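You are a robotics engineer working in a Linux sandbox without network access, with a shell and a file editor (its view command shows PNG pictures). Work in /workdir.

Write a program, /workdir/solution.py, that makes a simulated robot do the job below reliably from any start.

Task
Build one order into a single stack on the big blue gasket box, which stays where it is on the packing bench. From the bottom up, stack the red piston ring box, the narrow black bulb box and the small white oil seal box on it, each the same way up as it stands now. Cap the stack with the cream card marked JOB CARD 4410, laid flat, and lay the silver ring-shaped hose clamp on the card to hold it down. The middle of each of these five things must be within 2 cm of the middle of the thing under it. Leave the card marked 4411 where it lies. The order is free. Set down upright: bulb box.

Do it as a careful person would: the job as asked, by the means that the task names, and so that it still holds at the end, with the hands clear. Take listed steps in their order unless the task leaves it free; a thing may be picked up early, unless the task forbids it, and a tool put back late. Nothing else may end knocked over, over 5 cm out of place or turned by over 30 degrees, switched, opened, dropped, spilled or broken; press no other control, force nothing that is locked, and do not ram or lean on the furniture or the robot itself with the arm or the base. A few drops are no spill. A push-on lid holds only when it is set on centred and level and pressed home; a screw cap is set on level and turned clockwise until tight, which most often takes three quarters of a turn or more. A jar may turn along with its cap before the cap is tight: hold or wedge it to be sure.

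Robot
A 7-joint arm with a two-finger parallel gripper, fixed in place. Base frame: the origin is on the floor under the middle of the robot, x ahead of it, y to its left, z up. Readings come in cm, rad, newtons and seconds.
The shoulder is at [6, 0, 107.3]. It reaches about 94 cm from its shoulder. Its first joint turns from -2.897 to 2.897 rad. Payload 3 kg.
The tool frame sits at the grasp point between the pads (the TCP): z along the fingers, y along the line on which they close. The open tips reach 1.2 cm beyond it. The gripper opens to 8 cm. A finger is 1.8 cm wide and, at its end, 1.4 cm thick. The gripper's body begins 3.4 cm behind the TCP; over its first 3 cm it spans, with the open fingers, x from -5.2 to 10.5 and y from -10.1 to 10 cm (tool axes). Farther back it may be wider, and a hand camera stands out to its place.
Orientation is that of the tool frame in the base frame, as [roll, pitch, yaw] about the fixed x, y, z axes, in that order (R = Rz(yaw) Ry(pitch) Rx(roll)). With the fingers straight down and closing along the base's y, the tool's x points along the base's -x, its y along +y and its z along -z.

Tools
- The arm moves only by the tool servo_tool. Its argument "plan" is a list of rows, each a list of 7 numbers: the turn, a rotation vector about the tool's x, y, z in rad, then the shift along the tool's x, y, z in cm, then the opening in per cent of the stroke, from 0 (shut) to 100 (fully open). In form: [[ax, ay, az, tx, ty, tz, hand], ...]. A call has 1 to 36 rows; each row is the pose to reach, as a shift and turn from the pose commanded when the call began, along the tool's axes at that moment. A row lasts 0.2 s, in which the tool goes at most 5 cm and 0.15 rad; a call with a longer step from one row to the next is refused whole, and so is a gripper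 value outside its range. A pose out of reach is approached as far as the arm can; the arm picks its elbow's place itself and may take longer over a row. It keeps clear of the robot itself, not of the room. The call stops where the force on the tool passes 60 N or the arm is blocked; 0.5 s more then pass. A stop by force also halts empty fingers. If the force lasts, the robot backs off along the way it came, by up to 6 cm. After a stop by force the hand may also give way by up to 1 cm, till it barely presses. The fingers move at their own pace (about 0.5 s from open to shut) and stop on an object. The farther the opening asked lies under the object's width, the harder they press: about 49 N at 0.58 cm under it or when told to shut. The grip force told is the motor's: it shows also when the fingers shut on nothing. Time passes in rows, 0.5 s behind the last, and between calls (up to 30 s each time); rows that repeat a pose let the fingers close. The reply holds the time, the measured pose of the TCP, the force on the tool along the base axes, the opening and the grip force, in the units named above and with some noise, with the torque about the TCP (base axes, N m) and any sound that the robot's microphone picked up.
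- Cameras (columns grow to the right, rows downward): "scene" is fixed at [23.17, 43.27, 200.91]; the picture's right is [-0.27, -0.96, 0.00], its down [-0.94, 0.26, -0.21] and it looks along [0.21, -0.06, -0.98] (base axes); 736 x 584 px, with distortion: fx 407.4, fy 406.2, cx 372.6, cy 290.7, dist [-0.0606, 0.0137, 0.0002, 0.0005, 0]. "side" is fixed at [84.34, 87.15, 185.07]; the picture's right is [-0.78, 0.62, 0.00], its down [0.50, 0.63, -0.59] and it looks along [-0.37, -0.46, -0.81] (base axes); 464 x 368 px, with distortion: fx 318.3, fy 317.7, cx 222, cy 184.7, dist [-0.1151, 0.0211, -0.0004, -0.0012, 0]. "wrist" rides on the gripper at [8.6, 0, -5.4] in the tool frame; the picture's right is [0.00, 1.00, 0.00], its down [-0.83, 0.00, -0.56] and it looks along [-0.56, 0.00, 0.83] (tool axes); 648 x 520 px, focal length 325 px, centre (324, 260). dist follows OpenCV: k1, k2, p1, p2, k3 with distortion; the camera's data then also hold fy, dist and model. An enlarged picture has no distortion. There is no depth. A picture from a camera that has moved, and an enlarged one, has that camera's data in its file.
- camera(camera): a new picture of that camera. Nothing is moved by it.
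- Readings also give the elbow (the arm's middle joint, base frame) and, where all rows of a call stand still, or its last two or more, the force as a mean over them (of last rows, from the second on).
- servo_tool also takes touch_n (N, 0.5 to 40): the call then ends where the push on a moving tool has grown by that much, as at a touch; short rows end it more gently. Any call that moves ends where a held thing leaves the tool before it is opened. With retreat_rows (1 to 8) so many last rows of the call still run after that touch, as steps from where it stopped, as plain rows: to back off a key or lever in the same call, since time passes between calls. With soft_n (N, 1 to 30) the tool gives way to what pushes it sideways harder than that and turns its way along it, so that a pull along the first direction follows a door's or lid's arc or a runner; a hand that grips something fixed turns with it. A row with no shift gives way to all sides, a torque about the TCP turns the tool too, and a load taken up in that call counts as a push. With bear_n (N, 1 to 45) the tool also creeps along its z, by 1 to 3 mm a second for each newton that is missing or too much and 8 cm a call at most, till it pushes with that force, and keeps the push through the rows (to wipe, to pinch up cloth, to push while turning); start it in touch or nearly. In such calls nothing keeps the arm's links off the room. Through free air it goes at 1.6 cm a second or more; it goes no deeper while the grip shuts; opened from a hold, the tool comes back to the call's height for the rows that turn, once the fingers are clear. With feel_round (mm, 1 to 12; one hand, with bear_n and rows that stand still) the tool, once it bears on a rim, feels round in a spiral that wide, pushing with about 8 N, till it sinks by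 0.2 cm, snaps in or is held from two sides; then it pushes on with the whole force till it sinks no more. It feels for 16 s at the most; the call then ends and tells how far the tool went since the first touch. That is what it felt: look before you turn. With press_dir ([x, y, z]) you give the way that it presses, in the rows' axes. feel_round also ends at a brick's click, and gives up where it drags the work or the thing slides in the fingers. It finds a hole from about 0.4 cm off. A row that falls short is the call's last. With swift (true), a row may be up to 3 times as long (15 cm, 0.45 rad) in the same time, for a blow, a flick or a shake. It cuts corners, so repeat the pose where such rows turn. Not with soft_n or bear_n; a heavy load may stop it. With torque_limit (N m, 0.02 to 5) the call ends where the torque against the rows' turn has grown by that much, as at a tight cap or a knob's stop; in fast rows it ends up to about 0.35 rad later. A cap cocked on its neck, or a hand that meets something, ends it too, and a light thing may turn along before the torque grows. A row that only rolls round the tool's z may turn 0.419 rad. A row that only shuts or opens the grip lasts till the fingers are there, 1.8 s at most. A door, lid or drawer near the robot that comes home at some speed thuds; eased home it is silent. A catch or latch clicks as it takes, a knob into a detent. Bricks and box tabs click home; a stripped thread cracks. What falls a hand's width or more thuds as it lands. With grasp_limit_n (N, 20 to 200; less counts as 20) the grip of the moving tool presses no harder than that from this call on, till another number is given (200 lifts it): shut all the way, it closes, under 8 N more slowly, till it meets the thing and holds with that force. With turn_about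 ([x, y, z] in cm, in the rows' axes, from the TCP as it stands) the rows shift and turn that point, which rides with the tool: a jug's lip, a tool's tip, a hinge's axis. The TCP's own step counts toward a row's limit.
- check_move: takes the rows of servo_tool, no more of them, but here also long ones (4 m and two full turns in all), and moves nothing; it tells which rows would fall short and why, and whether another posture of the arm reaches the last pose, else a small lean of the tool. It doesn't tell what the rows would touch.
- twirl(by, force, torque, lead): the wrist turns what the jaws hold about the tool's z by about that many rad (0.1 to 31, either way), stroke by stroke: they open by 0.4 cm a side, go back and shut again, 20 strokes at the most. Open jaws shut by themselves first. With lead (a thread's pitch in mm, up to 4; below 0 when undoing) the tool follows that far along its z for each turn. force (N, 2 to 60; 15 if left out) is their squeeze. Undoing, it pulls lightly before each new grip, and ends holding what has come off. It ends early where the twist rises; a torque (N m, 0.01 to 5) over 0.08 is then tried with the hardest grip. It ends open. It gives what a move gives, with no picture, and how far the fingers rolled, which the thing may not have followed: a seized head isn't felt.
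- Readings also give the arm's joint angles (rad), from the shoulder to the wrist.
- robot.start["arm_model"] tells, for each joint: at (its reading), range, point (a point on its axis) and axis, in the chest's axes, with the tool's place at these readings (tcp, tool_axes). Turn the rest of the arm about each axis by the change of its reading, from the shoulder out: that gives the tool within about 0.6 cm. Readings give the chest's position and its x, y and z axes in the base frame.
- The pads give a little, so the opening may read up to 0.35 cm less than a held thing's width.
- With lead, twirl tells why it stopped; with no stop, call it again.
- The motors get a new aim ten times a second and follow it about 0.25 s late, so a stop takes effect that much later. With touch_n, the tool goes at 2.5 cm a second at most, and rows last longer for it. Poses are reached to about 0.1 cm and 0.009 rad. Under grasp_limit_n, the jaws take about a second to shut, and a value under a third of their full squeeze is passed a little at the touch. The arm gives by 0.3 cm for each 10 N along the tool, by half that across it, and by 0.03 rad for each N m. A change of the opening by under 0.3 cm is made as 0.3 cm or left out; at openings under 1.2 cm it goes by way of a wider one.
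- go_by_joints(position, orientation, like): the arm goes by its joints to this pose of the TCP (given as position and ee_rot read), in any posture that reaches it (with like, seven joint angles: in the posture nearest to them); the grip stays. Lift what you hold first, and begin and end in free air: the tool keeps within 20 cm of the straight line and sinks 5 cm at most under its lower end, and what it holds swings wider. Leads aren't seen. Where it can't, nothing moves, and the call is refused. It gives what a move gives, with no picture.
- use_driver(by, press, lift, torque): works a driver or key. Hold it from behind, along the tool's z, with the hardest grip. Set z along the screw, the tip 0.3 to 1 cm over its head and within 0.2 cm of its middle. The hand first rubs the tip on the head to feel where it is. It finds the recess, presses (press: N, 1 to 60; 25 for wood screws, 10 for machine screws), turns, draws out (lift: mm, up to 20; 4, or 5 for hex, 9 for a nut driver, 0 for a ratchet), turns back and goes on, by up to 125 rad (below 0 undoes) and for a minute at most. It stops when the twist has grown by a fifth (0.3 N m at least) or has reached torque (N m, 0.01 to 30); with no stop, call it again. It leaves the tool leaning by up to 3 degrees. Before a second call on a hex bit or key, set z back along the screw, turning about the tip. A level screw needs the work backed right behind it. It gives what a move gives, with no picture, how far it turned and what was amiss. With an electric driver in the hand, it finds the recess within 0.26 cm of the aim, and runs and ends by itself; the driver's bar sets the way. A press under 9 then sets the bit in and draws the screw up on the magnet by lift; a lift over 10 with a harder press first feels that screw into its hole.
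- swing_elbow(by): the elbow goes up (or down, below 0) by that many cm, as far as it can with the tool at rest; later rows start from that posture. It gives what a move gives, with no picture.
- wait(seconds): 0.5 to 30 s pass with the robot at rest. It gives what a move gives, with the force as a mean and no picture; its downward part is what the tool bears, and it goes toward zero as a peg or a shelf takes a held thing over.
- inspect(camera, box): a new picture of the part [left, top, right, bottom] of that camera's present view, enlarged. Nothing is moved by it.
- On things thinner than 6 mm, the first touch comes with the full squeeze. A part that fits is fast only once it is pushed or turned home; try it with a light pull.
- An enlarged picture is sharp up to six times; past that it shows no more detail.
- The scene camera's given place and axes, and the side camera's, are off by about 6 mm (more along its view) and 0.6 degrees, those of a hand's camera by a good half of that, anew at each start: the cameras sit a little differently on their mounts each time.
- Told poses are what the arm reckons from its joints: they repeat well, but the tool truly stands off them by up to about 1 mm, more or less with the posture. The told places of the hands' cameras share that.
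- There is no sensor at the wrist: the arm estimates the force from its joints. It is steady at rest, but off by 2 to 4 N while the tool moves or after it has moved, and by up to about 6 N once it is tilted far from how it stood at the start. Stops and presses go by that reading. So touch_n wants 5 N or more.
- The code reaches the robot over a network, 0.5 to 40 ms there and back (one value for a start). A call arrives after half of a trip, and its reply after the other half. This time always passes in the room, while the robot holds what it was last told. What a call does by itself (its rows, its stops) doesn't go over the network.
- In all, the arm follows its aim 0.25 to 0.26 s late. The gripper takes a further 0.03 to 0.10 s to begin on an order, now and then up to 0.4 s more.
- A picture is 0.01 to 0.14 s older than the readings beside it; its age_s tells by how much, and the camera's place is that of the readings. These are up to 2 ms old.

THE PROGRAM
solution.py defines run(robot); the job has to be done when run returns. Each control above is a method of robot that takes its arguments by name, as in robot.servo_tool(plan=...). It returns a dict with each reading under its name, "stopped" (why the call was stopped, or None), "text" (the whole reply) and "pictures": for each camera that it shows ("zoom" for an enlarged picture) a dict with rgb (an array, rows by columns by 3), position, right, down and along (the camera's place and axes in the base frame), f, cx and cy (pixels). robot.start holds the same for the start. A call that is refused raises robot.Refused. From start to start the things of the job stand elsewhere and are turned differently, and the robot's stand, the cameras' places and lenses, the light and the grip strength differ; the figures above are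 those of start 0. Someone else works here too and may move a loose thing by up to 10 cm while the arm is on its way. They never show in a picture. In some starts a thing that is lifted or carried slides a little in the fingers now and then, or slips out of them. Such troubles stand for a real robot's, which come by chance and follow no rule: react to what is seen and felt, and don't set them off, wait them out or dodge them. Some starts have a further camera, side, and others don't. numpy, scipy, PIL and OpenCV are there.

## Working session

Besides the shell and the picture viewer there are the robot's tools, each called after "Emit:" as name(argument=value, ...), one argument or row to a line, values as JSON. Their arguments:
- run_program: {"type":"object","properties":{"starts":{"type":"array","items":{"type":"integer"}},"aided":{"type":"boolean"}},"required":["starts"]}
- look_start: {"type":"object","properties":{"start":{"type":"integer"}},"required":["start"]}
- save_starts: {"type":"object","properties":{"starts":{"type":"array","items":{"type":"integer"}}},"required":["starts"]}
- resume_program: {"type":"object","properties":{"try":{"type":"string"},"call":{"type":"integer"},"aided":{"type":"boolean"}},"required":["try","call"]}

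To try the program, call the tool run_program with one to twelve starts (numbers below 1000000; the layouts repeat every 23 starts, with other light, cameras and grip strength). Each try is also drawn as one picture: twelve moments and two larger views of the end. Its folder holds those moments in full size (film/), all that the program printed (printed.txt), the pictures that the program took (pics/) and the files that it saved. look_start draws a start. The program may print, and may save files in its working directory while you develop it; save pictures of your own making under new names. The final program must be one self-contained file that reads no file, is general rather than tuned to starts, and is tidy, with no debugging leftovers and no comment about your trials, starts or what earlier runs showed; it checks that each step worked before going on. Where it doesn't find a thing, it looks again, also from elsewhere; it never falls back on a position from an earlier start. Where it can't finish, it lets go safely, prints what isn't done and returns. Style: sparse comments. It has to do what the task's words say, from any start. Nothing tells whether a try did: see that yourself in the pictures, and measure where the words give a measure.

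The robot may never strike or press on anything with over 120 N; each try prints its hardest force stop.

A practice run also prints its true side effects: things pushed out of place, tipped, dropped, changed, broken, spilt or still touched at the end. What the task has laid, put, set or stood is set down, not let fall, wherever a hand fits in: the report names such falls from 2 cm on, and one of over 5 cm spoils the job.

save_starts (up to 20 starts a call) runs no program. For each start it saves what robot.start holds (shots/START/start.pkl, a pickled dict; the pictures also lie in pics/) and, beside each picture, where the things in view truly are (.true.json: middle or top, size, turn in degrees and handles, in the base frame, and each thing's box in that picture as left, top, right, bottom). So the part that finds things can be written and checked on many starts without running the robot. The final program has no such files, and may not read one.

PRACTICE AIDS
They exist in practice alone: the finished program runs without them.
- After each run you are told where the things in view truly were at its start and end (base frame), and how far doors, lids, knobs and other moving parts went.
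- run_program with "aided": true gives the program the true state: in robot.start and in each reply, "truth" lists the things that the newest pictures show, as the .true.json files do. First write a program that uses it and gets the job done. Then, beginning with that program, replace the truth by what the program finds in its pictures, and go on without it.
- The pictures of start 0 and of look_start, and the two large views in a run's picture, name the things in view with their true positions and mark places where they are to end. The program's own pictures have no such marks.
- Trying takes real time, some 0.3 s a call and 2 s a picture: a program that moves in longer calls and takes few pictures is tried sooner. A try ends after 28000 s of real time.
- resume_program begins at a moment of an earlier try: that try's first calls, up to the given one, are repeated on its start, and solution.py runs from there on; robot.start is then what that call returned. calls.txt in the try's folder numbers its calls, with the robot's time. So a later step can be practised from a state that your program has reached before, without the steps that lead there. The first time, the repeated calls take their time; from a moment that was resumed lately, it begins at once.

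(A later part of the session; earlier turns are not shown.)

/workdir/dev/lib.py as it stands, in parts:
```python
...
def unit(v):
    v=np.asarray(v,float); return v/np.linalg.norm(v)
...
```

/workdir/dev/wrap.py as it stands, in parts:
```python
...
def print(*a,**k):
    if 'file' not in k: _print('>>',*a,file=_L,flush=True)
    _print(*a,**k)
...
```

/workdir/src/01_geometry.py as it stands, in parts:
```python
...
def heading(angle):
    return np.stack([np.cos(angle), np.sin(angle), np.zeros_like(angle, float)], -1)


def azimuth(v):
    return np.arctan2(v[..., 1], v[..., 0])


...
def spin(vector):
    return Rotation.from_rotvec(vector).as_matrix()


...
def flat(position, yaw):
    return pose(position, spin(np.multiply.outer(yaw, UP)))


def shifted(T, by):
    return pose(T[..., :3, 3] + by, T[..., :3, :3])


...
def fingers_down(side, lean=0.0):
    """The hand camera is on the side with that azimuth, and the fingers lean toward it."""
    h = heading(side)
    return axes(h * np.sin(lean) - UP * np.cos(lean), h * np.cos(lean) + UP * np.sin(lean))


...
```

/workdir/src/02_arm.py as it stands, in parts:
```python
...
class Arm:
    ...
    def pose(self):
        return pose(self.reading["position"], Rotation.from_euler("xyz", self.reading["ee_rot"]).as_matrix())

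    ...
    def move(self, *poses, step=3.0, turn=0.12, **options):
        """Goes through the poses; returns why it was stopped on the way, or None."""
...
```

Emit:
run_program(
  starts=[1,2,3,4,5,6,7,9],
  aided=true,
)

```text
start 1: the program ran to its end; ended at 646 s after 350 calls; force stops 0; side effects: none; picture: runs/022_start1/film.png
truly, at the start (base frame, cm): piston ring box middle [66.0, 23.3, 88.7], turned -102.0 degrees; gasket set box middle [58.2, 40.4, 89.0], turned 48.0 degrees; bulb box middle [53.7, 58.5, 91.2], turned 34.0 degrees; oil seal box middle [47.1, 49.7, 88.7], turned 123.0 degrees; job card middle [30.8, 73.9, 87.3], turned -48.0 degrees; hose clamp middle [35.4, 81.3, 87.8], turned 176.0 degrees
truly, at the end (base frame, cm): piston ring box middle [58.6, 40.9, 92.2], turned -121.0 degrees; gasket set box middle [58.2, 40.4, 89.0], turned 48.0 degrees; bulb box middle [58.7, 41.0, 97.7], turned 35.0 degrees; oil seal box middle [58.8, 41.0, 103.2], turned 153.0 degrees; job card middle [28.8, 65.0, 87.3], turned -37.0 degrees; hose clamp middle [35.4, 81.3, 87.8], turned 176.0 degrees
truly, parts that move: label printer print button slides from 0 (shut) to 6 (open) mm: -0 at the start, -0 to -0 on the way, -0 at the end; packing bench top centre drawer slides from 0 (shut) to 400 (open) mm: 0 at the start, 0 to 0 on the way, 0 at the end; packing bench middle centre drawer slides from 0 (shut) to 400 (open) mm: 0 at the start, 0 to 0 on the way, 0 at the end; packing bench bottom centre drawer slides from 0 (shut) to 400 (open) mm: 0 at the start, 0 to 0 on the way, 0 at the end; packing bench top left drawer slides from 0 (shut) to 400 (open) mm: 0 at the start, 0 to 0 on the way, 0 at the end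; packing bench middle left drawer slides from 0 (shut) to 400 (open) mm: 0 at the start, 0 to 0 on the way, 0 at the end
Trying again: the job card 4410 doesn't come over the edge.
Trying again: the job card 4410 doesn't come over the edge.
Trying again: the job card 4410 doesn't come over the edge.
Trying again: the job card 4410 doesn't come over the edge.
Not done: ['job card 4410', 'hose clamp']

start 2: the program ran to its end; ended at 147 s after 92 calls; force stops 0; side effects: none; picture: runs/022_start2/film.png
truly, at the start (base frame, cm): piston ring box middle [81.9, 20.8, 90.1], turned -56.0 degrees; gasket set box middle [60.1, 40.1, 90.4], turned 7.0 degrees; bulb box middle [21.3, 69.2, 92.6], turned -168.0 degrees; oil seal box middle [49.7, 62.2, 90.1], turned 107.0 degrees; job card middle [28.9, 76.4, 88.7], turned -42.0 degrees; hose clamp middle [38.1, 70.6, 89.2], turned -44.0 degrees
truly, at the end (base frame, cm): piston ring box middle [59.2, 39.1, 93.6], turned -42.0 degrees; gasket set box middle [60.1, 40.1, 90.4], turned 7.0 degrees; bulb box middle [21.3, 69.2, 92.6], turned -168.0 degrees; oil seal box middle [49.7, 62.2, 90.1], turned 107.0 degrees; job card middle [28.9, 76.4, 88.7], turned -42.0 degrees; hose clamp middle [38.1, 70.6, 89.2], turned -44.0 degrees
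truly, parts that move: label printer print button slides from 0 (shut) to 6 (open) mm: -0 at the start, -0 to -0 on the way, -0 at the end; packing bench top centre drawer slides from 0 (shut) to 400 (open) mm: 0 at the start, 0 to 0 on the way, 0 at the end; label printer lid turns from 0 (shut) to 95 (open) degrees: -0 at the start, -0 to -0 on the way, -0 at the end; packing bench middle centre drawer slides from 0 (shut) to 400 (open) mm: 0 at the start, 0 to 0 on the way, 0 at the end
Trying again: no free way to the edge for the piston ring box.
Trying again: no free way to the edge for the piston ring box.
Trying again: no free way to the edge for the piston ring box.
Trying again: no free way to the edge for the piston ring box.
Trying again: no free way to the edge for the piston ring box.
Trying again: no free way to the edge for the piston ring box.
Not done: ['piston ring box', 'bulb box', 'oil seal box', 'job card 4410', 'hose clamp']

start 3: the program ran to its end; ended at 341 s after 204 calls; force stops 0; side effects: none; picture: runs/022_start3/film.png
truly, at the start (base frame, cm): piston ring box middle [86.0, 5.5, 89.8], turned -75.0 degrees; gasket set box middle [70.5, 24.8, 90.0], turned 132.0 degrees; bulb box middle [34.8, 44.8, 92.3], turned 177.0 degrees; oil seal box middle [53.7, 38.5, 89.8], turned -144.0 degrees; job card middle [36.7, 62.6, 88.3], turned -47.0 degrees; hose clamp middle [39.1, 51.2, 88.9], turned 63.0 degrees
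truly, at the end (base frame, cm): piston ring box middle [70.2, 24.6, 93.3], turned -46.0 degrees; gasket set box middle [70.5, 24.8, 90.0], turned 132.0 degrees; bulb box middle [70.2, 24.8, 98.8], turned 177.0 degrees; oil seal box middle [70.1, 24.8, 104.3], turned -115.0 degrees; job card middle [70.2, 24.8, 105.8], turned -44.0 degrees; hose clamp middle [70.4, 25.3, 106.4], turned 62.0 degrees; shipping box middle [75.4, 53.8, 94.8], turned -47.0 degrees
truly, parts that move: label printer print button slides from 0 (shut) to 6 (open) mm: -0 at the start, -0 to -0 on the way, -0 at the end; label printer lid turns from 0 (shut) to 95 (open) degrees: -0 at the start, -0 to -0 on the way, -0 at the end; packing bench top centre drawer slides from 0 (shut) to 400 (open) mm: 0 at the start, 0 to 0 on the way, 0 at the end; packing bench middle centre drawer slides from 0 (shut) to 400 (open) mm: 0 at the start, 0 to 0 on the way, 0 at the end; packing bench top left drawer slides from 0 (shut) to 400 (open) mm: 0 at the start, 0 to 0 on the way, 0 at the end
Not done: []

start 4: the program ran to its end; ended at 151 s after 92 calls; force stops 0; side effects: none; picture: runs/022_start4/film.png
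truly, at the start (base frame, cm): piston ring box middle [75.3, 4.9, 90.1], turned 91.0 degrees; gasket set box middle [68.0, 26.4, 90.4], turned 132.0 degrees; bulb box middle [38.5, 50.0, 92.6], turned -33.0 degrees; oil seal box middle [49.7, 44.0, 90.1], turned 61.0 degrees; job card middle [33.7, 61.4, 88.7], turned -48.0 degrees; hose clamp middle [24.7, 51.0, 89.2], turned 10.0 degrees
truly, at the end (base frame, cm): piston ring box middle [64.9, 24.1, 93.6], turned 137.0 degrees; gasket set box middle [68.1, 26.4, 90.4], turned 132.0 degrees; bulb box middle [38.5, 50.0, 92.6], turned -33.0 degrees; oil seal box middle [49.7, 44.0, 90.1], turned 61.0 degrees; job card middle [33.7, 61.4, 88.7], turned -48.0 degrees; hose clamp middle [24.7, 51.0, 89.2], turned 10.0 degrees; shipping box middle [72.2, 52.0, 95.1], turned -48.0 degrees
truly, parts that move: label printer print button slides from 0 (shut) to 6 (open) mm: -0 at the start, -0 to -0 on the way, -0 at the end; packing bench top centre drawer slides from 0 (shut) to 400 (open) mm: 0 at the start, 0 to 0 on the way, 0 at the end; label printer lid turns from 0 (shut) to 95 (open) degrees: -0 at the start, -0 to -0 on the way, -0 at the end; packing bench middle centre drawer slides from 0 (shut) to 400 (open) mm: 0 at the start, 0 to 0 on the way, 0 at the end
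Trying again: no free way to the edge for the piston ring box.
Trying again: no free way to the edge for the piston ring box.
Trying again: no free way to the edge for the piston ring box.
Trying again: no free way to the edge for the piston ring box.
Trying again: no free way to the edge for the piston ring box.
Trying again: no free way to the edge for the piston ring box.
Not done: ['piston ring box', 'bulb box', 'oil seal box', 'job card 4410', 'hose clamp']

start 5: the program ran to its end; ended at 144 s after 91 calls; force stops 0; side effects: none; picture: runs/022_start5/film.png
truly, at the start (base frame, cm): piston ring box middle [79.9, 13.9, 88.8], turned 84.0 degrees; gasket set box middle [61.5, 41.1, 89.0], turned -84.0 degrees; bulb box middle [12.5, 73.7, 91.3], turned 110.0 degrees; oil seal box middle [44.0, 59.6, 88.8], turned -50.0 degrees; job card middle [27.1, 75.6, 87.3], turned -42.0 degrees; hose clamp middle [36.4, 78.6, 87.9], turned -85.0 degrees
truly, at the end (base frame, cm): piston ring box middle [57.8, 37.5, 92.3], turned 53.0 degrees; gasket set box middle [61.5, 41.1, 89.0], turned -84.0 degrees; bulb box middle [12.5, 73.7, 91.3], turned 110.0 degrees; oil seal box middle [44.0, 59.6, 88.8], turned -50.0 degrees; job card middle [27.1, 75.6, 87.3], turned -42.0 degrees; hose clamp middle [36.4, 78.6, 87.9], turned -85.0 degrees
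truly, parts that move: label printer print button slides from 0 (shut) to 6 (open) mm: -0 at the start, -0 to -0 on the way, -0 at the end; packing bench top centre drawer slides from 0 (shut) to 400 (open) mm: 0 at the start, 0 to 0 on the way, 0 at the end; packing bench middle centre drawer slides from 0 (shut) to 400 (open) mm: 0 at the start, 0 to 0 on the way, 0 at the end
Trying again: no free way to the edge for the piston ring box.
Trying again: no free way to the edge for the piston ring box.
Trying again: no free way to the edge for the piston ring box.
Trying again: no free way to the edge for the piston ring box.
Trying again: no free way to the edge for the piston ring box.
Trying again: no free way to the edge for the piston ring box.
Not done: ['piston ring box', 'bulb box', 'oil seal box', 'job card 4410', 'hose clamp']

start 6: the program ran to its end; ended at 343 s after 218 calls; force stops 0; side effects: none; picture: runs/022_start6/film.png
truly, at the start (base frame, cm): piston ring box middle [57.9, 21.5, 89.2], turned 47.0 degrees; gasket set box middle [46.0, 38.5, 89.4], turned -62.0 degrees; bulb box middle [6.9, 71.9, 91.7], turned 44.0 degrees; oil seal box middle [30.2, 52.5, 89.2], turned -96.0 degrees; job card middle [18.1, 71.5, 87.7], turned -42.0 degrees; hose clamp middle [35.5, 60.9, 88.3], turned -2.0 degrees
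truly, at the end (base frame, cm): piston ring box middle [45.9, 38.0, 92.7], turned 83.0 degrees; gasket set box middle [46.0, 38.5, 89.4], turned -62.0 degrees; bulb box middle [45.9, 38.1, 98.2], turned 22.0 degrees; oil seal box middle [45.9, 38.2, 103.7], turned -93.0 degrees; job card middle [45.9, 38.2, 105.2], turned -20.0 degrees; hose clamp middle [46.4, 38.3, 105.8], turned 4.0 degrees; shipping box middle [57.3, 65.7, 94.2], turned -42.0 degrees
truly, parts that move: packing bench top centre drawer slides from 0 (shut) to 400 (open) mm: 0 at the start, 0 to 0 on the way, 0 at the end; label printer print button slides from 0 (shut) to 6 (open) mm: -0 at the start, -0 to -0 on the way, -0 at the end; packing bench middle centre drawer slides from 0 (shut) to 400 (open) mm: 0 at the start, 0 to 0 on the way, 0 at the end
Trying again: the fingers met something at the hose clamp.
Trying again: the fingers met something at the hose clamp.
Not done: ['hose clamp']

start 7: the program ran to its end; ended at 534 s after 303 calls; force stops 0; side effects: none; picture: runs/022_start7/film.png
truly, at the start (base frame, cm): piston ring box middle [84.3, 36.8, 89.0], turned 111.0 degrees; gasket set box middle [58.1, 36.5, 89.2], turned -135.0 degrees; bulb box middle [29.5, 71.0, 91.5], turned -149.0 degrees; oil seal box middle [43.6, 51.6, 89.0], turned -79.0 degrees; job card middle [35.4, 74.8, 87.5], turned -48.0 degrees; hose clamp middle [50.3, 67.6, 88.1], turned -20.0 degrees
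truly, at the end (base frame, cm): piston ring box middle [73.5, 13.4, 89.0], turned 127.0 degrees; gasket set box middle [58.1, 36.5, 89.2], turned -135.0 degrees; bulb box middle [29.5, 71.0, 91.5], turned -149.0 degrees; oil seal box middle [43.6, 51.6, 89.0], turned -79.0 degrees; job card middle [35.4, 74.8, 87.5], turned -48.0 degrees; hose clamp middle [50.3, 67.6, 88.1], turned -20.0 degrees
truly, parts that move: label printer print button slides from 0 (shut) to 6 (open) mm: -0 at the start, -0 to -0 on the way, -0 at the end; label printer lid turns from 0 (shut) to 95 (open) degrees: -0 at the start, -0 to -0 on the way, -0 at the end; packing bench top centre drawer slides from 0 (shut) to 400 (open) mm: 0 at the start, 0 to 0 on the way, 0 at the end; packing bench middle centre drawer slides from 0 (shut) to 400 (open) mm: 0 at the start, 0 to 0 on the way, 0 at the end
Trying again: the piston ring box doesn't come over the edge.
Trying again: the piston ring box doesn't come over the edge.
Trying again: the piston ring box doesn't come over the edge.
Trying again: the piston ring box has been turned.
Trying again: the fingers met something at the piston ring box.
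Trying again: the fingers met something at the piston ring box.
Trying again: the fingers met something at the piston ring box.
Not done: ['piston ring box', 'bulb box', 'oil seal box', 'job card 4410', 'hose clamp']

start 9: the program ran to its end; ended at 147 s after 91 calls; force stops 0; side effects: none; picture: runs/022_start9/film.png
truly, at the start (base frame, cm): piston ring box middle [81.7, 15.6, 90.5], turned -167.0 degrees; gasket set box middle [56.7, 41.4, 90.7], turned 11.0 degrees; bulb box middle [42.4, 75.5, 93.0], turned 92.0 degrees; oil seal box middle [36.8, 54.0, 90.5], turned 27.0 degrees; job card middle [27.1, 75.3, 89.0], turned -41.0 degrees; hose clamp middle [17.3, 68.8, 89.6], turned -118.0 degrees
truly, at the end (base frame, cm): piston ring box middle [53.2, 37.8, 94.0], turned -127.0 degrees; gasket set box middle [56.8, 41.5, 90.7], turned 11.0 degrees; bulb box middle [42.4, 75.5, 93.0], turned 92.0 degrees; oil seal box middle [36.8, 54.0, 90.5], turned 27.0 degrees; job card middle [27.1, 75.3, 89.0], turned -41.0 degrees; hose clamp middle [17.3, 68.8, 89.6], turned -118.0 degrees; shipping box middle [66.4, 70.4, 95.5], turned -41.0 degrees
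truly, parts that move: packing bench top centre drawer slides from 0 (shut) to 400 (open) mm: 0 at the start, 0 to 0 on the way, 0 at the end; label printer print button slides from 0 (shut) to 6 (open) mm: -0 at the start, -0 to -0 on the way, -0 at the end; packing bench top right drawer slides from 0 (shut) to 400 (open) mm: 0 at the start, 0 to 0 on the way, 0 at the end; packing bench middle centre drawer slides from 0 (shut) to 400 (open) mm: 0 at the start, 0 to 0 on the way, 0 at the end
Trying again: no free way to the edge for the piston ring box.
Trying again: no free way to the edge for the piston ring box.
Trying again: no free way to the edge for the piston ring box.
Trying again: no free way to the edge for the piston ring box.
Trying again: no free way to the edge for the piston ring box.
Trying again: no free way to the edge for the piston ring box.
Not done: ['piston ring box', 'bulb box', 'oil seal box', 'job card 4410', 'hose clamp']
```

```bash
cd /workdir; cat > dev/lg.sh <<'E'
#!/bin/bash
# lg.sh run from_pattern count [skip]
sed -n "/$2/,\$p" /workdir/runs/$1/log.txt | sed 's/  */ /g; s/\[ /[/g; s/ \]/]/g; s/\. / /g; s/\.\]/]/g; s/, /,/g; s/ servo//; s/ t=[0-9]*//; s/stopped in //' | grep -v "go_by\|view$" | tail -n +$((${4:-0}+1)) | head -$3 | cut -c1-160
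E
chmod +x dev/lg.sh; for s in 2 4 5 9 3; do echo == $s; dev/lg.sh 022_start$s '^carry' 8; done
```

```text
== 2
carry
 choose 17 -> 10 cost 0.46 (least 0.29) q [-0.16 0.62 0.19 2.04 2.2 1.18 -1.25] 0.1s
 #51 n=6 p=[72.17 14.56 94.34] F=[0 3 -1] w=3.31 g=22 T[75.0,17.6,93.5] y-41 t12 
 #52 n=18 p=[60.24 40.25 102.32] F=[1 2 -3] w=3.24 g=20 T[61.8,41.9,98.7] y-42 t59 
 #53 n=21 p=[60.25 40.2 100.79] F=[0 3 -1] w=3.24 g=19 T[61.8,41.9,97.2] y-41 t58 touch=6 STOP row 13: touch
 #54 n=13 p=[60.18 40.19 100.71] F=[0 3 -2] w=3.20 g=18 T[61.8,41.9,97.1] y-41 t57 touch=6 STOP row 4: touch
let_go
 #55 n=5 p=[60.19 40.29 100.72] F=[0 2 -0] w=7.99 g=1 T[60.9,41.1,96.6] y-41 t42 
== 4
carry
 choose 8 -> 5 cost 0.37 (least 0.29) q [-0.34 0.46 0.11 2.33 2.12 1.34 -1.3] 0.0s
 #51 n=6 p=[64.18 2.64 94.31] F=[1 -2 1] w=2.98 g=19 T[66.6,4.8,94.3] y132 t1 
 #52 n=16 p=[68.3 26.74 102.24] F=[0 -0 -1] w=2.98 g=19 T[69.9,28.1,99.8] y133 t49 
 #53 n=21 p=[68.34 26.67 99.31] F=[-0 -2 3] w=2.98 g=20 T[69.9,28.1,96.9] y132 t49 touch=6 
 #54 n=4 p=[68.3 26.64 99.19] F=[1 -1 4] w=2.98 g=20 T[69.9,28.1,96.8] y133 t48 touch=6 STOP row 4: touch
let_go
 #55 n=5 p=[68.29 26.65 99.15] F=[1 -1 2] w=7.97 g=0 T[69.5,27.7,95.9] y132 t29 
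== 5
carry
 choose 17 -> 11 cost 0.39 (least 0.29) q [-0.09 0.59 0.11 2.14 2.15 1.27 -1.26] 0.1s
 #51 n=6 p=[67.73 15.88 93.01] F=[1 -2 -2] w=3.22 g=21 T[70.0,19.0,92.3] y53 t10 
 #52 n=17 p=[61.89 41.35 100.85] F=[-2 -1 0] w=2.96 g=24 T[63.3,43.1,97.8] y49 t53 
 #53 n=21 p=[61.76 41.37 98.67] F=[1 -0 1] w=2.96 g=23 T[63.2,43.1,95.6] y48 t52 touch=6 STOP row 17: touch
let_go
 #54 n=5 p=[61.83 41.31 98.74] F=[-1 -1 0] w=7.96 g=0 T[62.5,42.3,95.0] y48 t37 
 #55 n=18 p=[58.01 37.01 95.55] F=[-1 -1 -1] w=7.96 g=0 T[58.7,38.4,93.6] y51 t15 
== 9
carry
 choose 17 -> 10 cost 0.50 (least 0.29) q [-0.03 0.52 0.11 2.2 2.29 1.23 -1.29] 0.1s
 #51 n=5 p=[67.43 17.33 94.7] F=[0 -4 -2] w=2.98 g=20 T[69.8,20.0,94.6] y-132 t1 
 #52 n=17 p=[56.99 41.75 102.4] F=[0 -1 -2] w=2.98 g=19 T[58.5,43.5,99.7] y-131 t50 
 #53 n=21 p=[56.9 41.69 99.93] F=[-1 -1 -1] w=2.95 g=20 T[58.4,43.5,97.2] y-130 t49 touch=6 STOP row 20: touch
let_go
 #54 n=5 p=[56.97 41.78 99.93] F=[-1 -2 -2] w=7.97 g=0 T[57.6,42.6,96.5] y-130 t34 
 #55 n=16 p=[53.18 37.26 97.33] F=[0 -2 -1] w=7.97 g=0 T[53.9,38.7,95.3] y-127 t16 
== 3
carry
 choose 17 -> 13 cost 0.39 (least 0.29) q [-0.36 0.62 0.14 2.05 2.07 1.25 -1.19] 0.1s
 #51 n=6 p=[71.93 0.13 93.91] F=[-0 -4 2] w=2.97 g=20 T[75.1,3.0,93.8] y-50 t1 
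 #52 n=16 p=[70.37 24.51 102.47] F=[1 -1 -1] w=2.97 g=20 T[72.3,26.6,99.2] y-46 t50 
 #53 n=21 p=[70.44 24.51 99.84] F=[0 -1 2] w=2.97 g=20 T[72.3,26.6,96.6] y-46 t50 touch=6 STOP row 21: touch
let_go
 #54 n=5 p=[70.43 24.5 99.88] F=[0 -2 1] w=8.01 g=0 T[71.4,25.8,95.9] y-46 t36 
 #55 n=18 p=[66.21 20.33 96.56] F=[1 -1 2] w=8.01 g=0 T[70.2,24.6,93.3] y-46 t0 
```

```bash
cd /workdir && dev/lg.sh 022_start1 '^slide_out job' 200 | grep -B1 "bear_" | head -12; echo == 7;  dev/lg.sh 022_start7 '^slide_out' 200 | grep -B1 "bear_" | head -15;  for s in 1 2 3 4 5 6 9; do echo == $s; dev/lg.sh 022_start$s '^slide_out' 300 | grep -B1 "bear_" | head -5; done
```

```text
 #140 n=12 p=[30.88 73.83 88.5] F=[-1 -1 2] w=7.96 g=1 T[30.8,73.9,87.3] y-48 t0 touch=6 STOP row 10: touch
 #141 n=29 p=[28.64 55.93 88.44] F=[2 8 10] w=7.96 g=0 T[30.5,73.0,87.3] y-47 t0 bear_=8 
--
 #161 n=12 p=[30.59 72.96 88.5] F=[-0 -1 2] w=7.96 g=0 T[30.5,73.0,87.3] y-47 t0 touch=6 STOP row 11: touch
 #162 n=29 p=[28.87 55.42 88.44] F=[2 4 8] w=7.96 g=0 T[30.3,72.5,87.3] y-46 t0 bear_=8 
--
 #182 n=12 p=[30.37 72.35 88.49] F=[0 -0 1] w=7.96 g=0 T[30.3,72.5,87.3] y-46 t0 touch=6 STOP row 10: touch
 #183 n=27 p=[29.06 55.27 88.42] F=[2 7 8] w=7.96 g=0 T[30.0,71.6,87.3] y-45 t0 bear_=8 
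--
 #204 n=12 p=[30.15 71.61 88.46] F=[0 -0 2] w=7.99 g=0 T[30.0,71.6,87.3] y-45 t0 touch=6 STOP row 11: touch
 #205 n=27 p=[29.34 54.8 88.43] F=[0 5 6] w=7.96 g=0 T[29.6,70.3,87.3] y-43 t0 bear_=8 
--
== 7
 #35 n=12 p=[84.23 36.86 91.99] F=[-2 -1 2] w=7.47 g=0 T[84.3,36.8,89.0] y111 t0 touch=6 STOP row 9: touch
 #36 n=36 p=[66.7 25.27 88.97] F=[1 5 7] w=7.47 g=0 T[82.4,35.6,89.0] y109 t0 bear_=8 
 #37 n=6 p=[63.73 22.17 89.61] F=[-2 -2 1] w=7.47 g=0 T[82.4,35.6,89.0] y109 t0 bear_=8 
--
 #53 n=12 p=[82.36 35.63 92.04] F=[-3 1 2] w=6.47 g=0 T[82.4,35.6,89.0] y109 t0 touch=6 STOP row 10: touch
 #54 n=36 p=[68.96 18.61 88.98] F=[-1 10 10] w=6.51 g=2 T[80.9,34.4,89.0] y113 t0 bear_=8 
 #55 n=4 p=[69.54 15.58 90.02] F=[-0 0 0] w=6.47 g=0 T[80.9,34.4,89.0] y113 t0 bear_=8 
--
 #71 n=12 p=[81.06 34.5 91.94] F=[-1 1 2] w=6.47 g=0 T[80.9,34.4,89.0] y113 t0 touch=6 STOP row 9: touch
 #72 n=36 p=[69.47 17.35 88.94] F=[0 9 7] w=6.51 g=1 T[79.9,33.6,89.0] y114 t0 bear_=8 
 #73 n=2 p=[69.62 15.83 90.67] F=[-2 -0 1] w=6.47 g=0 T[79.9,33.6,89.0] y114 t0 bear_=8 
--
 #94 n=12 p=[80.36 33.89 91.81] F=[-4 -1 6] w=6.47 g=0 T[79.9,33.6,88.9] y114 t0 touch=6 STOP row 11: touch
 #95 n=35 p=[69.79 16.66 88.84] F=[-0 5 8] w=6.51 g=2 T[76.1,30.2,89.0] y119 t0 bear_=8 
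--
== 1
 #35 n=12 p=[66.07 23.06 91.43] F=[-1 0 3] w=6.47 g=0 T[66.0,23.3,88.7] y-102 t0 touch=6 STOP row 10: touch
 #36 n=23 p=[69.36 10.27 91.43] F=[1 2 7] w=6.47 g=0 T[69.5,10.7,88.7] y-137 t0 bear_=8 
--
 #140 n=12 p=[30.88 73.83 88.5] F=[-1 -1 2] w=7.96 g=1 T[30.8,73.9,87.3] y-48 t0 touch=6 STOP row 10: touch
 #141 n=29 p=[28.64 55.93 88.44] F=[2 8 10] w=7.96 g=0 T[30.5,73.0,87.3] y-47 t0 bear_=8 
== 2
 #35 n=12 p=[82.29 20.95 93.01] F=[-0 1 -1] w=6.52 g=0 T[81.9,20.8,90.1] y-56 t0 touch=6 STOP row 10: touch
 #36 n=17 p=[74.95 17.61 92.99] F=[3 3 8] w=6.52 g=0 T[74.8,17.4,90.1] y-41 t0 bear_=8 
== 3
 #35 n=12 p=[86.53 5.78 92.6] F=[0 -2 2] w=6.51 g=0 T[86.0,5.5,89.8] y-75 t0 touch=6 STOP row 10: touch
 #36 n=21 p=[74.75 3.23 92.56] F=[4 0 9] w=6.48 g=0 T[75.1,3.1,89.7] y-50 t0 bear_=8 
--
 #143 n=11 p=[36.67 62.68 89.54] F=[3 -0 -0] w=8.01 g=0 T[36.7,62.6,88.3] y-47 t0 touch=6 STOP row 9: touch
 #144 n=23 p=[24.77 55.33 89.51] F=[6 3 9] w=8.01 g=0 T[27.8,57.9,88.3] y-26 t0 bear_=8 
== 4
 #35 n=12 p=[75.38 4.99 92.85] F=[-1 1 3] w=6.48 g=0 T[75.4,4.9,90.1] y91 t0 touch=6 STOP row 10: touch
 #36 n=21 p=[66.55 4.88 92.85] F=[1 2 7] w=6.48 g=0 T[66.6,4.8,90.1] y132 t0 bear_=8 
== 5
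 #35 n=11 p=[79.97 13.96 91.53] F=[-1 -1 3] w=6.51 g=0 T[79.9,13.9,88.8] y84 t0 touch=6 STOP row 9: touch
 #36 n=21 p=[68.98 19.76 91.5] F=[1 -1 8] w=6.55 g=1 T[70.0,18.9,88.8] y53 t0 bear_=8 
== 6
 #36 n=11 p=[57.95 21.46 91.89] F=[-1 0 -0] w=6.48 g=0 T[57.9,21.5,89.2] y47 t0 touch=6 STOP row 9: touch
 #37 n=15 p=[60.05 15.06 91.87] F=[-3 4 7] w=6.48 g=0 T[59.9,15.1,89.1] y47 t0 bear_=8 
--
 #147 n=12 p=[18.18 71.55 88.95] F=[-1 0 -1] w=8.01 g=0 T[18.1,71.5,87.7] y-42 t0 touch=6 STOP row 9: touch
 #148 n=29 p=[17.7 53.17 88.94] F=[-0 2 8] w=7.98 g=0 T[17.6,53.2,87.7] y-9 t0 bear_=8 
== 9
 #35 n=11 p=[81.7 15.73 93.16] F=[0 0 -2] w=6.53 g=0 T[81.7,15.6,90.5] y-167 t0 touch=6 STOP row 10: touch
 #36 n=23 p=[69.83 20.14 93.16] F=[2 1 9] w=6.53 g=0 T[69.9,20.0,90.5] y-131 t0 bear_=8 
```

```bash
cd /workdir
sed -n '136,143p' runs/022_start1/calls.txt | cut -c1-150; head -3 runs/022_start1/calls.txt | cut -c1-200; wc -l runs/022_start1/calls.txt; grep -n "bear" runs/022_start1/calls.txt | head -3 | cut -c1-200; python - <<'E'
import json
print([t for t in json.load(open('/workdir/shots/1/pics/000_scene.true.json')) if 'card' in t['name']] if isinstance(json.load(open('/workdir/shots/1/pics/000_scene.true.json')),list) else str(json.load(open('/workdir/shots/1/pics/000_scene.true.json')))[:1500])
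E
```

```text
136 219.3 s check_move
137 221.6 s servo_tool
138 221.6 s camera
139 223.5 s servo_tool
140 226.1 s servo_tool
141 232.4 s servo_tool
142 233.9 s servo_tool
143 236.4 s servo_tool
1 1.1 s servo_tool
2 3.7 s go_by_joints
3 3.7 s check_move
350 runs/022_start1/calls.txt
{'time_s': 0.0, 'things': [{'name': 'piston ring box', 'centre': [66.0, 23.3, 88.7], 'size': [10.0, 10.0, 3.0], 'yaw': -102.0, 'tilt': 0, 'foot_top_z': [87.2, 90.2], 'box': [521, 267, 614, 357]}, {'name': 'gasket set box', 'centre': [58.2, 40.4, 89.0], 'size': [20.0, 14.0, 3.5], 'yaw': 48.0, 'tilt': 0, 'foot_top_z': [87.2, 90.7], 'box': [404, 204, 505, 336]}, {'name': 'bulb box', 'centre': [53.7, 58.5, 91.2], 'size': [5.0, 4.0, 8.0], 'yaw': 34.0, 'tilt': 0, 'foot_top_z': [87.2, 95.2], 'box': [335, 180, 368, 230]}, {'name': 'oil seal box', 'centre': [47.1, 49.7, 88.7], 'size': [7.0, 7.0, 3.0], 'yaw': 123.0, 'tilt': 0, 'foot_top_z': [87.2, 90.2], 'box': [334, 248, 388, 304]}, {'name': 'job card', 'centre': [30.8, 73.9, 87.3], 'size': [12.7, 7.6, 0.1], 'yaw': -48.0, 'tilt': 0, 'foot_top_z': [87.2, 87.3], 'box': [143, 219, 226, 269]}, {'name': 'hose clamp', 'centre': [35.4, 81.3, 87.8], 'size': [4.7, 3.9, 1.2], 'yaw': 176.0, 'tilt': 0, 'foot_top_z': [87.2, 88.5], 'box': [162, 178, 191, 208]}]}
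```

```bash
cd /workdir && cat > dev/exp.py <<'E'
import glob,warnings
warnings.filterwarnings('ignore')
for _f in sorted(glob.glob('/workdir/src/0[1-6]*.py')): exec(compile(open(_f).read(),_f,'exec'))
np.set_printoptions(precision=2,suppress=True,linewidth=200)
def tru(robot,name):
    for cam in ('wrist','scene'):
        for t in robot.camera(camera=cam)['truth']:
            if t['name']==name: return t
def tb(robot,name):
    t=tru(robot,name); b=Box(flat(t['centre'],np.radians(t['yaw'])),t['size']); b.tilt=t['tilt']; return b
E
cat > solution.py <<'E'
exec(open('/workdir/dev/exp.py').read())
def run(robot):
    a=Arm(robot); side=azimuth(a.pose[:3,0]); sg=1; Z=87.25
    for lean,op,F,step,along in [(0,8,8,.8,0),(0,8,8,.15,0),(0,8,4,.3,0),(0,8,25,.3,0),(0,8,40,.3,0),(0,0,8,.3,0),(0,0,25,.3,1),(0,5,8,.3,1),(.4,5,8,.3,0),(.4,5,8,.3,0),(.8,5,8,.3,0),(.8,5,8,.3,0),(-.4,5,8,.3,0)]:
        b=tb(robot,'job card'); R=fingers_down(side,lean); a.opening=op
        T=pose([*b.middle[:2],Z]-R@[-.8*np.sign(lean),0,TIP],R)
        a.move(shifted(T,1.2*UP)); a.move(shifted(T,-.6*UP),step=.2,touch_n=6)
        sg=-sg; d=sg*3*heading(side+along*np.pi/2); P=a.pose
        a.move(*[P]*5,shifted(P,d),step=step,bear_n=F,press_dir=(-UP@R).tolist()); f=np.array(a.reading['force']); z=a.pose[2,3]-T[2,3]
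        a.move(shifted(a.pose,2.5*UP),step=1); f-=a.reading['force']
        c=tb(robot,'job card'); print(lean,op,F,step,along,'sg',sg,'moved',round((c.middle-b.middle)@d/9,2),'f',f.round(1),'mu',round(np.hypot(*f[:2])/f[2],2),'dz',round(z,2))
    # edge pushes
    for op,F,way in [(5,4,1),(5,8,-1),(0,4,1),(5,0,-1)]:
        b=tb(robot,'job card'); n=heading(b.yaw+np.pi/2); n*=np.sign(n@heading(side)); R=fingers_down(azimuth(n),0); a.opening=op
        T=pose([*b.middle[:2],Z+TIP]+way*n*5.4,R)
        a.move(shifted(a.pose,UP),shifted(T,1.5*UP)); a.move(shifted(T,-.6*UP),step=.2,touch_n=6); P=a.pose; d=-way*3.7*n
        a.move(*[P]*5,shifted(P,d),step=.3,**(dict(bear_n=F) if F else {})); f=np.array(a.reading['force']); z=a.pose[2,3]-T[2,3]
        a.move(shifted(a.pose,2.5*UP),step=1)
        c=tb(robot,'job card'); print('edge',op,F,'moved',round((c.middle-b.middle)@d/3.7/3,2),'f',f.round(1),'dz',round(z,2),np.degrees(c.yaw-b.yaw))
E
```

```text
(no output)
```

Emit:
resume_program(
  try="022_start1",
  call=139,
  aided=true,
)

```text
start 1: the program ran to its end; ended at 373 s after 105 calls; force stops 0; side effects: none; picture: runs/023_start1/film.png
truly, at the start (base frame, cm): piston ring box middle [66.0, 23.3, 88.7], turned -102.0 degrees; gasket set box middle [58.2, 40.4, 89.0], turned 48.0 degrees; bulb box middle [53.7, 58.5, 91.2], turned 34.0 degrees; oil seal box middle [47.1, 49.7, 88.7], turned 123.0 degrees; job card middle [30.8, 73.9, 87.3], turned -48.0 degrees; hose clamp middle [35.4, 81.3, 87.8], turned 176.0 degrees
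truly, at the end (base frame, cm): piston ring box middle [58.6, 40.9, 92.2], turned -121.0 degrees; gasket set box middle [58.2, 40.4, 89.0], turned 48.0 degrees; bulb box middle [58.7, 41.0, 97.7], turned 35.0 degrees; oil seal box middle [58.8, 41.0, 103.2], turned 153.0 degrees; job card middle [33.1, 75.8, 87.3], turned -47.0 degrees; hose clamp middle [35.7, 81.5, 87.9], turned 173.0 degrees; job card middle [19.4, 86.5, 87.3], turned -48.0 degrees; tested stamp middle [52.1, 89.0, 91.1], turned -48.0 degrees; scrap stamp middle [46.1, 95.7, 91.1], turned -48.0 degrees; packing bench top left drawer middle [17.8, 100.3, 74.8], slid to 0.0 (shut 0.0, open 40.0); shipping box middle [69.2, 64.0, 93.7], turned -48.0 degrees; packing bench middle left drawer middle [17.8, 100.3, 63.3], slid to 0.0 (shut 0.0, open 40.0); shop rag middle [-0.1, 106.7, 87.5], its own corners [[9.6, 106.1, 87.3], [9.3, 106.6, 87.5], [9.0, 106.3, 87.7], [9.0, 105.8, 87.8]], 27% lying open
truly, parts that move: label printer print button slides from 0 (shut) to 6 (open) mm: -0 at the start, -0 to -0 on the way, -0 at the end; packing bench top centre drawer slides from 0 (shut) to 400 (open) mm: 0 at the start, 0 to 0 on the way, 0 at the end; packing bench middle centre drawer slides from 0 (shut) to 400 (open) mm: 0 at the start, 0 to 0 on the way, 0 at the end; packing bench bottom centre drawer slides from 0 (shut) to 400 (open) mm: 0 at the start, 0 to 0 on the way, 0 at the end; packing bench top left drawer slides from 0 (shut) to 400 (open) mm: 0 at the start, 0 to 0 on the way, 0 at the end; packing bench middle left drawer slides from 0 (shut) to 400 (open) mm: 0 at the start, 0 to 0 on the way, 0 at the end
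0 8 8 0.8 0 sg -1 moved 0.18 f [4.5 2.  5.9] mu 0.83 dz 0.01
0 8 8 0.15 0 sg 1 moved 0.18 f [-6.1 -0.9  8. ] mu 0.77 dz 0.01
0 8 4 0.3 0 sg -1 moved 0.11 f [5.  0.5 2.8] mu 1.79 dz 0.01
0 8 25 0.3 0 sg 1 moved 0.18 f [-17.   -1.8  22.7] mu 0.75 dz -0.03
0 8 40 0.3 0 sg -1 moved 0.14 f [21.6 11.4 32.6] mu 0.75 dz -0.02
0 0 8 0.3 0 sg 1 moved 0.06 f [-7.4 -2.7  8.3] mu 0.95 dz 0.01
0 0 25 0.3 1 sg -1 moved 0.14 f [-8.8 23.6 25.7] mu 0.98 dz 0.01
0 5 8 0.3 1 sg 1 moved 0.0 f [ 0.4 -7.1  9. ] mu 0.79 dz 0.0
0.4 5 8 0.3 0 sg -1 moved 0.11 f [3.7 0.2 6.8] mu 0.54 dz 0.04
0.4 5 8 0.3 0 sg 1 moved 0.12 f [-4.7 -1.8  6. ] mu 0.84 dz 0.05
0.8 5 8 0.3 0 sg -1 moved 0.0 f [ 0.8 -0.7  5.9] mu 0.18 dz 0.09
0.8 5 8 0.3 0 sg 1 moved 0.0 f [-0.7 -0.3  5.4] mu 0.14 dz 0.07
-0.4 5 8 0.3 0 sg -1 moved 0.03 f [ 7.3  0.3 12.7] mu 0.58 dz -0.08
edge 5 4 moved 0.0 f [2.6 1.3 2.9] dz 0.13 0.0
edge 5 8 moved 1.01 f [-1.3 -1.7  6.1] dz -0.05 0.0
edge 0 4 moved 0.02 f [2.8 2.  2.6] dz 0.02 0.0
edge 5 0 moved 0.09 f [-3.4 -3.3  3. ] dz 0.03 0.0
```

```bash
cd /workdir && cat > solution.py <<'E'
exec(open('/workdir/dev/exp.py').read())
def run(robot):
    a=Arm(robot); side=azimuth(a.pose[:3,0]); Z=87.25
    for op,F,way,lean,step in [(6,8,1,0,.3),(6,8,1,.2,.3),(6,8,-1,.2,.8),(6,14,1,0,.8),(6,14,-1,0,.8),(6,8,1,.4,.8),(6,5,-1,.2,.8),(6,8,1,.6,.8),(0,8,-1,.2,.8),(6,14,1,.2,.8),(6,14,-1,.1,.3),(3,8,1,.1,.3),(3,8,-1,0,.3),(0,8,1,0,.3)]:
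        b=tb(robot,'job card'); n=heading(b.yaw+np.pi/2); n*=np.sign(n@heading(side)); R=fingers_down(azimuth(n),lean*way); a.opening=op
        T=pose([*b.middle[:2],Z]+way*n*4.5-R@[-.9*way,0,TIP],R)
        a.move(shifted(a.pose,UP),shifted(T,1.5*UP)); a.move(shifted(T,-.6*UP),step=.2,touch_n=6); P=a.pose; d=-way*3.7*n
        a.move(*[P]*5,shifted(P,d),step=step,bear_n=F,press_dir=(-UP@R).tolist()); f=np.array(a.reading['force']); z=a.pose[2,3]-T[2,3]; roll=a.pose[2,1]
        a.move(shifted(a.pose,2.5*UP),step=1)
        c=tb(robot,'job card'); print('edge',op,F,way,lean,step,'moved',round((c.middle-b.middle)@d/3.7/3,2),'f',f.round(1),'dz',round(z,2),'roll',round(roll,3),round(np.degrees(c.yaw-b.yaw)))
E
```

```text
(no output)
```

Emit:
resume_program(
  try="022_start1",
  call=139,
  aided=true,
)

```text
start 1: the program ran to its end; ended at 350 s after 84 calls; force stops 1, the hardest at 60 N; side effects: none; picture: runs/024_start1/film.png
truly, at the start (base frame, cm): piston ring box middle [66.0, 23.3, 88.7], turned -102.0 degrees; gasket set box middle [58.2, 40.4, 89.0], turned 48.0 degrees; bulb box middle [53.7, 58.5, 91.2], turned 34.0 degrees; oil seal box middle [47.1, 49.7, 88.7], turned 123.0 degrees; job card middle [30.8, 73.9, 87.3], turned -48.0 degrees; hose clamp middle [35.4, 81.3, 87.8], turned 176.0 degrees
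truly, at the end (base frame, cm): piston ring box middle [58.6, 40.9, 92.2], turned -121.0 degrees; gasket set box middle [58.2, 40.4, 89.0], turned 48.0 degrees; bulb box middle [58.7, 41.0, 97.7], turned 35.0 degrees; oil seal box middle [58.8, 41.0, 103.2], turned 153.0 degrees; job card middle [23.6, 67.7, 87.3], turned -48.0 degrees; hose clamp middle [35.4, 81.3, 87.8], turned 176.0 degrees; job card middle [19.4, 86.5, 87.3], turned -48.0 degrees; tested stamp middle [52.1, 89.0, 91.1], turned -48.0 degrees; scrap stamp middle [46.1, 95.7, 91.1], turned -48.0 degrees; packing bench top left drawer middle [17.8, 100.3, 74.8], slid to 0.0 (shut 0.0, open 40.0); packing bench middle left drawer middle [17.8, 100.3, 63.3], slid to 0.0 (shut 0.0, open 40.0); shipping box middle [69.2, 64.0, 93.7], turned -48.0 degrees
truly, parts that move: packing bench top left drawer slides from 0 (shut) to 400 (open) mm: 0 at the start, 0 to 0 on the way, 0 at the end; packing bench middle left drawer slides from 0 (shut) to 400 (open) mm: 0 at the start, 0 to 0 on the way, 0 at the end
edge 6 8 1 0 0.3 moved 0.17 f [6.3 2.1 8. ] dz 0.03 roll -0.002 0
edge 6 8 1 0.2 0.3 moved 1.04 f [1.7 0.5 9.4] dz -0.02 roll 0.001 0
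edge 6 8 -1 0.2 0.8 moved 0.17 f [-5.  -5.   9.2] dz -0.01 roll -0.0 0
edge 6 14 1 0 0.8 moved 1.02 f [ 2.1  3.7 17.8] dz -0.02 roll 0.002 0
edge 6 14 -1 0 0.8 moved 0.4 f [-7.2 -6.1 12.7] dz 0.0 roll 0.001 0
edge 6 8 1 0.4 0.8 moved 0.21 f [5.4 1.7 8.9] dz 0.01 roll 0.0 0
edge 6 5 -1 0.2 0.8 moved 0.09 f [-1.4 -3.2  4.9] dz 0.01 roll 0.001 0
edge 6 8 1 0.6 0.8 moved 0.97 f [ 3.8 -0.9  6.3] dz -0.05 roll 0.001 0
edge 0 8 -1 0.2 0.8 moved 0.33 f [-3.7 -4.7  7.5] dz -0.02 roll 0.0 0
edge 6 14 1 0.2 0.8 moved 0.26 f [ 9.7  7.2 15.8] dz -0.0 roll -0.002 0
edge 6 14 -1 0.1 0.3 moved 0.47 f [ 0.3 -1.   1.3] dz -0.04 roll 0.002 0
edge 3 8 1 0.1 0.3 moved 1.02 f [1.7 0.7 6.5] dz -0.05 roll -0.0 0
edge 3 8 -1 0 0.3 moved 1.04 f [ 0.5 -2.   6.8] dz -0.05 roll -0.0 0
edge 0 8 1 0 0.3 moved 0.99 f [1.4 1.5 9.1] dz -0.04 roll -0.002 0
```

```bash
cd /workdir && cat > solution.py <<'E'
exec(open('/workdir/dev/exp.py').read())
def run(robot):
    a=Arm(robot); side=azimuth(a.pose[:3,0]); b=tb(robot,'job card'); Z=b.middle[2]-.03
    n=heading(b.yaw+np.pi/2); n*=np.sign(n@unit(b.middle*[1,1,0])); side=azimuth(n*np.sign(n@heading(side))); way=1
    for off,op,F,lean,roll in [(-8,6,25,0,0),(-8,0,25,0,0),(-8,6,25,.3,0),(-8,6,25,0,.1),(0,6,25,0,0),(0,0,25,0,0),(0,6,25,.3,0),(0,6,25,.6,0),(0,3,25,0,.1),(0,3,25,0,.3),(0,3,25,.3,.2)]:
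        b=tb(robot,'job card'); R=fingers_down(side,lean)@spin([roll,0,0]); a.opening=op
        T=pose([*b.middle[:2],Z]+off*n-R@[-.9*np.sign(lean),(op/2+1.4)*np.sign(roll),TIP],R)
        a.move(shifted(a.pose,UP),shifted(T,1.5*UP)); a.move(shifted(T,-.6*UP),step=.2,touch_n=6); o=[]
        for way in (1,-1):
            P=a.pose; d=-way*2*n
            a.move(*[P]*6,shifted(P,d),step=.2,bear_n=F,press_dir=(-UP@R).tolist()); f=np.array(a.reading['force']); z=a.pose[2,3]-T[2,3]
            c=[t for t in a.reading['truth'] if t['name']=='job card'][0]['centre']; o.append(f"[f {f@n:.1f}/{f[2]:.1f} dz {z:.2f} card {(c-b.middle)@n:.1f}]")
        a.move(shifted(a.pose,2.5*UP),step=1)
        print('card' if off==0 else 'bench',op,F,lean,roll,*o)
E
grep -n "bear" runs/022_start6/log.txt | cut -c1-60
```

```text
29:   #37 servo t=64 n=15 p=[60.05 15.06 91.87] F=[-3.  4.  
154:   #148 servo t=240 n=29 p=[17.7  53.17 88.94] F=[-0.  2
```

Emit:
resume_program(
  try="022_start1",
  call=139,
  aided=true,
)

```text
start 1: the program ran to its end; ended at 373 s after 67 calls; force stops 0; side effects: none; picture: runs/025_start1/film.png
truly, at the start (base frame, cm): piston ring box middle [66.0, 23.3, 88.7], turned -102.0 degrees; gasket set box middle [58.2, 40.4, 89.0], turned 48.0 degrees; bulb box middle [53.7, 58.5, 91.2], turned 34.0 degrees; oil seal box middle [47.1, 49.7, 88.7], turned 123.0 degrees; job card middle [30.8, 73.9, 87.3], turned -48.0 degrees; hose clamp middle [35.4, 81.3, 87.8], turned 176.0 degrees
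truly, at the end (base frame, cm): piston ring box middle [58.6, 40.9, 92.2], turned -121.0 degrees; gasket set box middle [58.2, 40.4, 89.0], turned 48.0 degrees; bulb box middle [58.7, 41.0, 97.7], turned 35.0 degrees; oil seal box middle [58.8, 41.0, 103.2], turned 153.0 degrees; job card middle [30.6, 74.1, 87.3], turned -49.0 degrees; hose clamp middle [35.4, 81.3, 87.8], turned 176.0 degrees; job card middle [19.4, 86.5, 87.3], turned -48.0 degrees; scrap stamp middle [46.1, 95.7, 91.1], turned -48.0 degrees; tested stamp middle [52.1, 89.0, 91.1], turned -48.0 degrees; packing bench top left drawer middle [17.8, 100.3, 74.8], slid to 0.0 (shut 0.0, open 40.0); packing bench middle left drawer middle [17.8, 100.3, 63.3], slid to 0.0 (shut 0.0, open 40.0); shipping box middle [69.2, 64.0, 93.7], turned -48.0 degrees
truly, parts that move: packing bench top left drawer slides from 0 (shut) to 400 (open) mm: 0 at the start, 0 to 0 on the way, 0 at the end; packing bench middle left drawer slides from 0 (shut) to 400 (open) mm: 0 at the start, 0 to 0 on the way, 0 at the end
bench 6 25 0 0 [f 24.6/24.5 dz -0.01 card 0.0] [f -16.2/21.9 dz -0.06 card 0.0]
bench 0 25 0 0 [f 25.3/22.7 dz -0.04 card 0.0] [f -25.4/26.5 dz -0.06 card 0.0]
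bench 6 25 0.3 0 [f 25.8/24.7 dz -0.04 card 0.0] [f -21.4/24.3 dz -0.05 card 0.0]
bench 6 25 0 0.1 [f 23.1/24.3 dz -0.14 card 0.0] [f -21.5/24.9 dz -0.21 card 0.0]
card 6 25 0 0 [f 17.9/24.5 dz -0.04 card -0.1] [f -18.4/22.1 dz -0.06 card 0.0]
card 0 25 0 0 [f 18.7/26.0 dz -0.03 card -0.1] [f -19.1/23.0 dz -0.02 card -0.1]
card 6 25 0.3 0 [f 18.4/25.7 dz -0.04 card -0.1] [f -18.3/23.4 dz -0.06 card -0.1]
card 6 25 0.6 0 [f 19.3/24.5 dz -0.06 card -0.1] [f -19.2/23.4 dz -0.06 card -0.1]
card 3 25 0 0.1 [f 25.0/26.2 dz -0.09 card -0.1] [f -24.5/25.3 dz -0.12 card -0.1]
card 3 25 0 0.3 [f 23.9/23.7 dz -0.07 card -0.1] [f -25.5/27.9 dz -0.11 card -0.1]
card 3 25 0.3 0.2 [f 23.1/24.6 dz -0.09 card 0.0] [f -23.7/25.0 dz -0.13 card 0.0]
```

Emit:
resume_program(
  try="022_start6",
  call=146,
  aided=true,
)

```text
start 6: the program ran to its end; ended at 381 s after 67 calls; force stops 0; side effects: none; picture: runs/026_start6/film.png
truly, at the start (base frame, cm): piston ring box middle [57.9, 21.5, 89.2], turned 47.0 degrees; gasket set box middle [46.0, 38.5, 89.4], turned -62.0 degrees; bulb box middle [6.9, 71.9, 91.7], turned 44.0 degrees; oil seal box middle [30.2, 52.5, 89.2], turned -96.0 degrees; job card middle [18.1, 71.5, 87.7], turned -42.0 degrees; hose clamp middle [35.5, 60.9, 88.3], turned -2.0 degrees
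truly, at the end (base frame, cm): piston ring box middle [45.9, 38.0, 92.7], turned 83.0 degrees; gasket set box middle [46.0, 38.5, 89.4], turned -62.0 degrees; bulb box middle [45.9, 38.1, 98.2], turned 22.0 degrees; oil seal box middle [45.9, 38.1, 103.7], turned -93.0 degrees; job card middle [18.5, 71.0, 87.7], turned -40.0 degrees; hose clamp middle [35.5, 60.9, 88.3], turned -2.0 degrees; job card middle [5.5, 82.9, 87.7], turned -42.0 degrees; scrap stamp middle [31.0, 94.8, 91.6], turned -42.0 degrees; tested stamp middle [37.7, 88.8, 91.6], turned -42.0 degrees; shipping box middle [57.3, 65.7, 94.2], turned -42.0 degrees; shop rag middle [-16.0, 100.9, 88.0], its own corners [[-6.3, 101.3, 87.7], [-6.7, 101.8, 87.9], [-6.9, 101.4, 88.1], [-6.9, 101.0, 88.3]], 27% lying open
truly, parts that move: packing bench top centre drawer slides from 0 (shut) to 400 (open) mm: 0 at the start, 0 to 0 on the way, 0 at the end; label printer print button slides from 0 (shut) to 6 (open) mm: -0 at the start, -0 to -0 on the way, -0 at the end; packing bench middle centre drawer slides from 0 (shut) to 400 (open) mm: 0 at the start, 0 to 0 on the way, 0 at the end; packing bench top left drawer slides from 0 (shut) to 400 (open) mm: 0 at the start, 0 to 0 on the way, 0 at the end; packing bench middle left drawer slides from 0 (shut) to 400 (open) mm: 0 at the start, 0 to 0 on the way, 0 at the end
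bench 6 25 0 0 [f 23.9/24.6 dz 0.05 card 0.0] [f -18.8/22.7 dz 0.05 card 0.0]
bench 0 25 0 0 [f 22.9/24.2 dz 0.07 card 0.0] [f -21.3/25.0 dz 0.04 card 0.0]
bench 6 25 0.3 0 [f 22.8/25.7 dz 0.05 card 0.0] [f -19.6/23.2 dz 0.02 card 0.0]
bench 6 25 0 0.1 [f 25.5/25.0 dz -0.03 card 0.0] [f -18.4/26.9 dz -0.13 card 0.0]
card 6 25 0 0 [f 7.3/24.0 dz 0.05 card -1.4] [f -7.8/25.8 dz 0.04 card 0.0]
card 0 25 0 0 [f 6.6/24.0 dz 0.04 card -1.3] [f -8.5/26.9 dz 0.05 card -0.0]
card 6 25 0.3 0 [f 6.1/23.9 dz 0.04 card -1.4] [f -10.1/25.9 dz 0.02 card -0.1]
card 6 25 0.6 0 [f 5.8/23.4 dz 0.03 card -1.6] [f -11.0/25.1 dz 0.02 card -0.2]
card 3 25 0 0.1 [f 24.7/24.8 dz 0.01 card -0.7] [f -20.4/24.7 dz -0.02 card -0.5]
card 3 25 0 0.3 [f 22.6/23.9 dz 0.03 card -0.7] [f -23.6/24.9 dz -0.01 card -0.7]
card 3 25 0.3 0.2 [f 25.1/25.8 dz -0.01 card -0.6] [f -24.2/25.7 dz -0.04 card -0.7]
```

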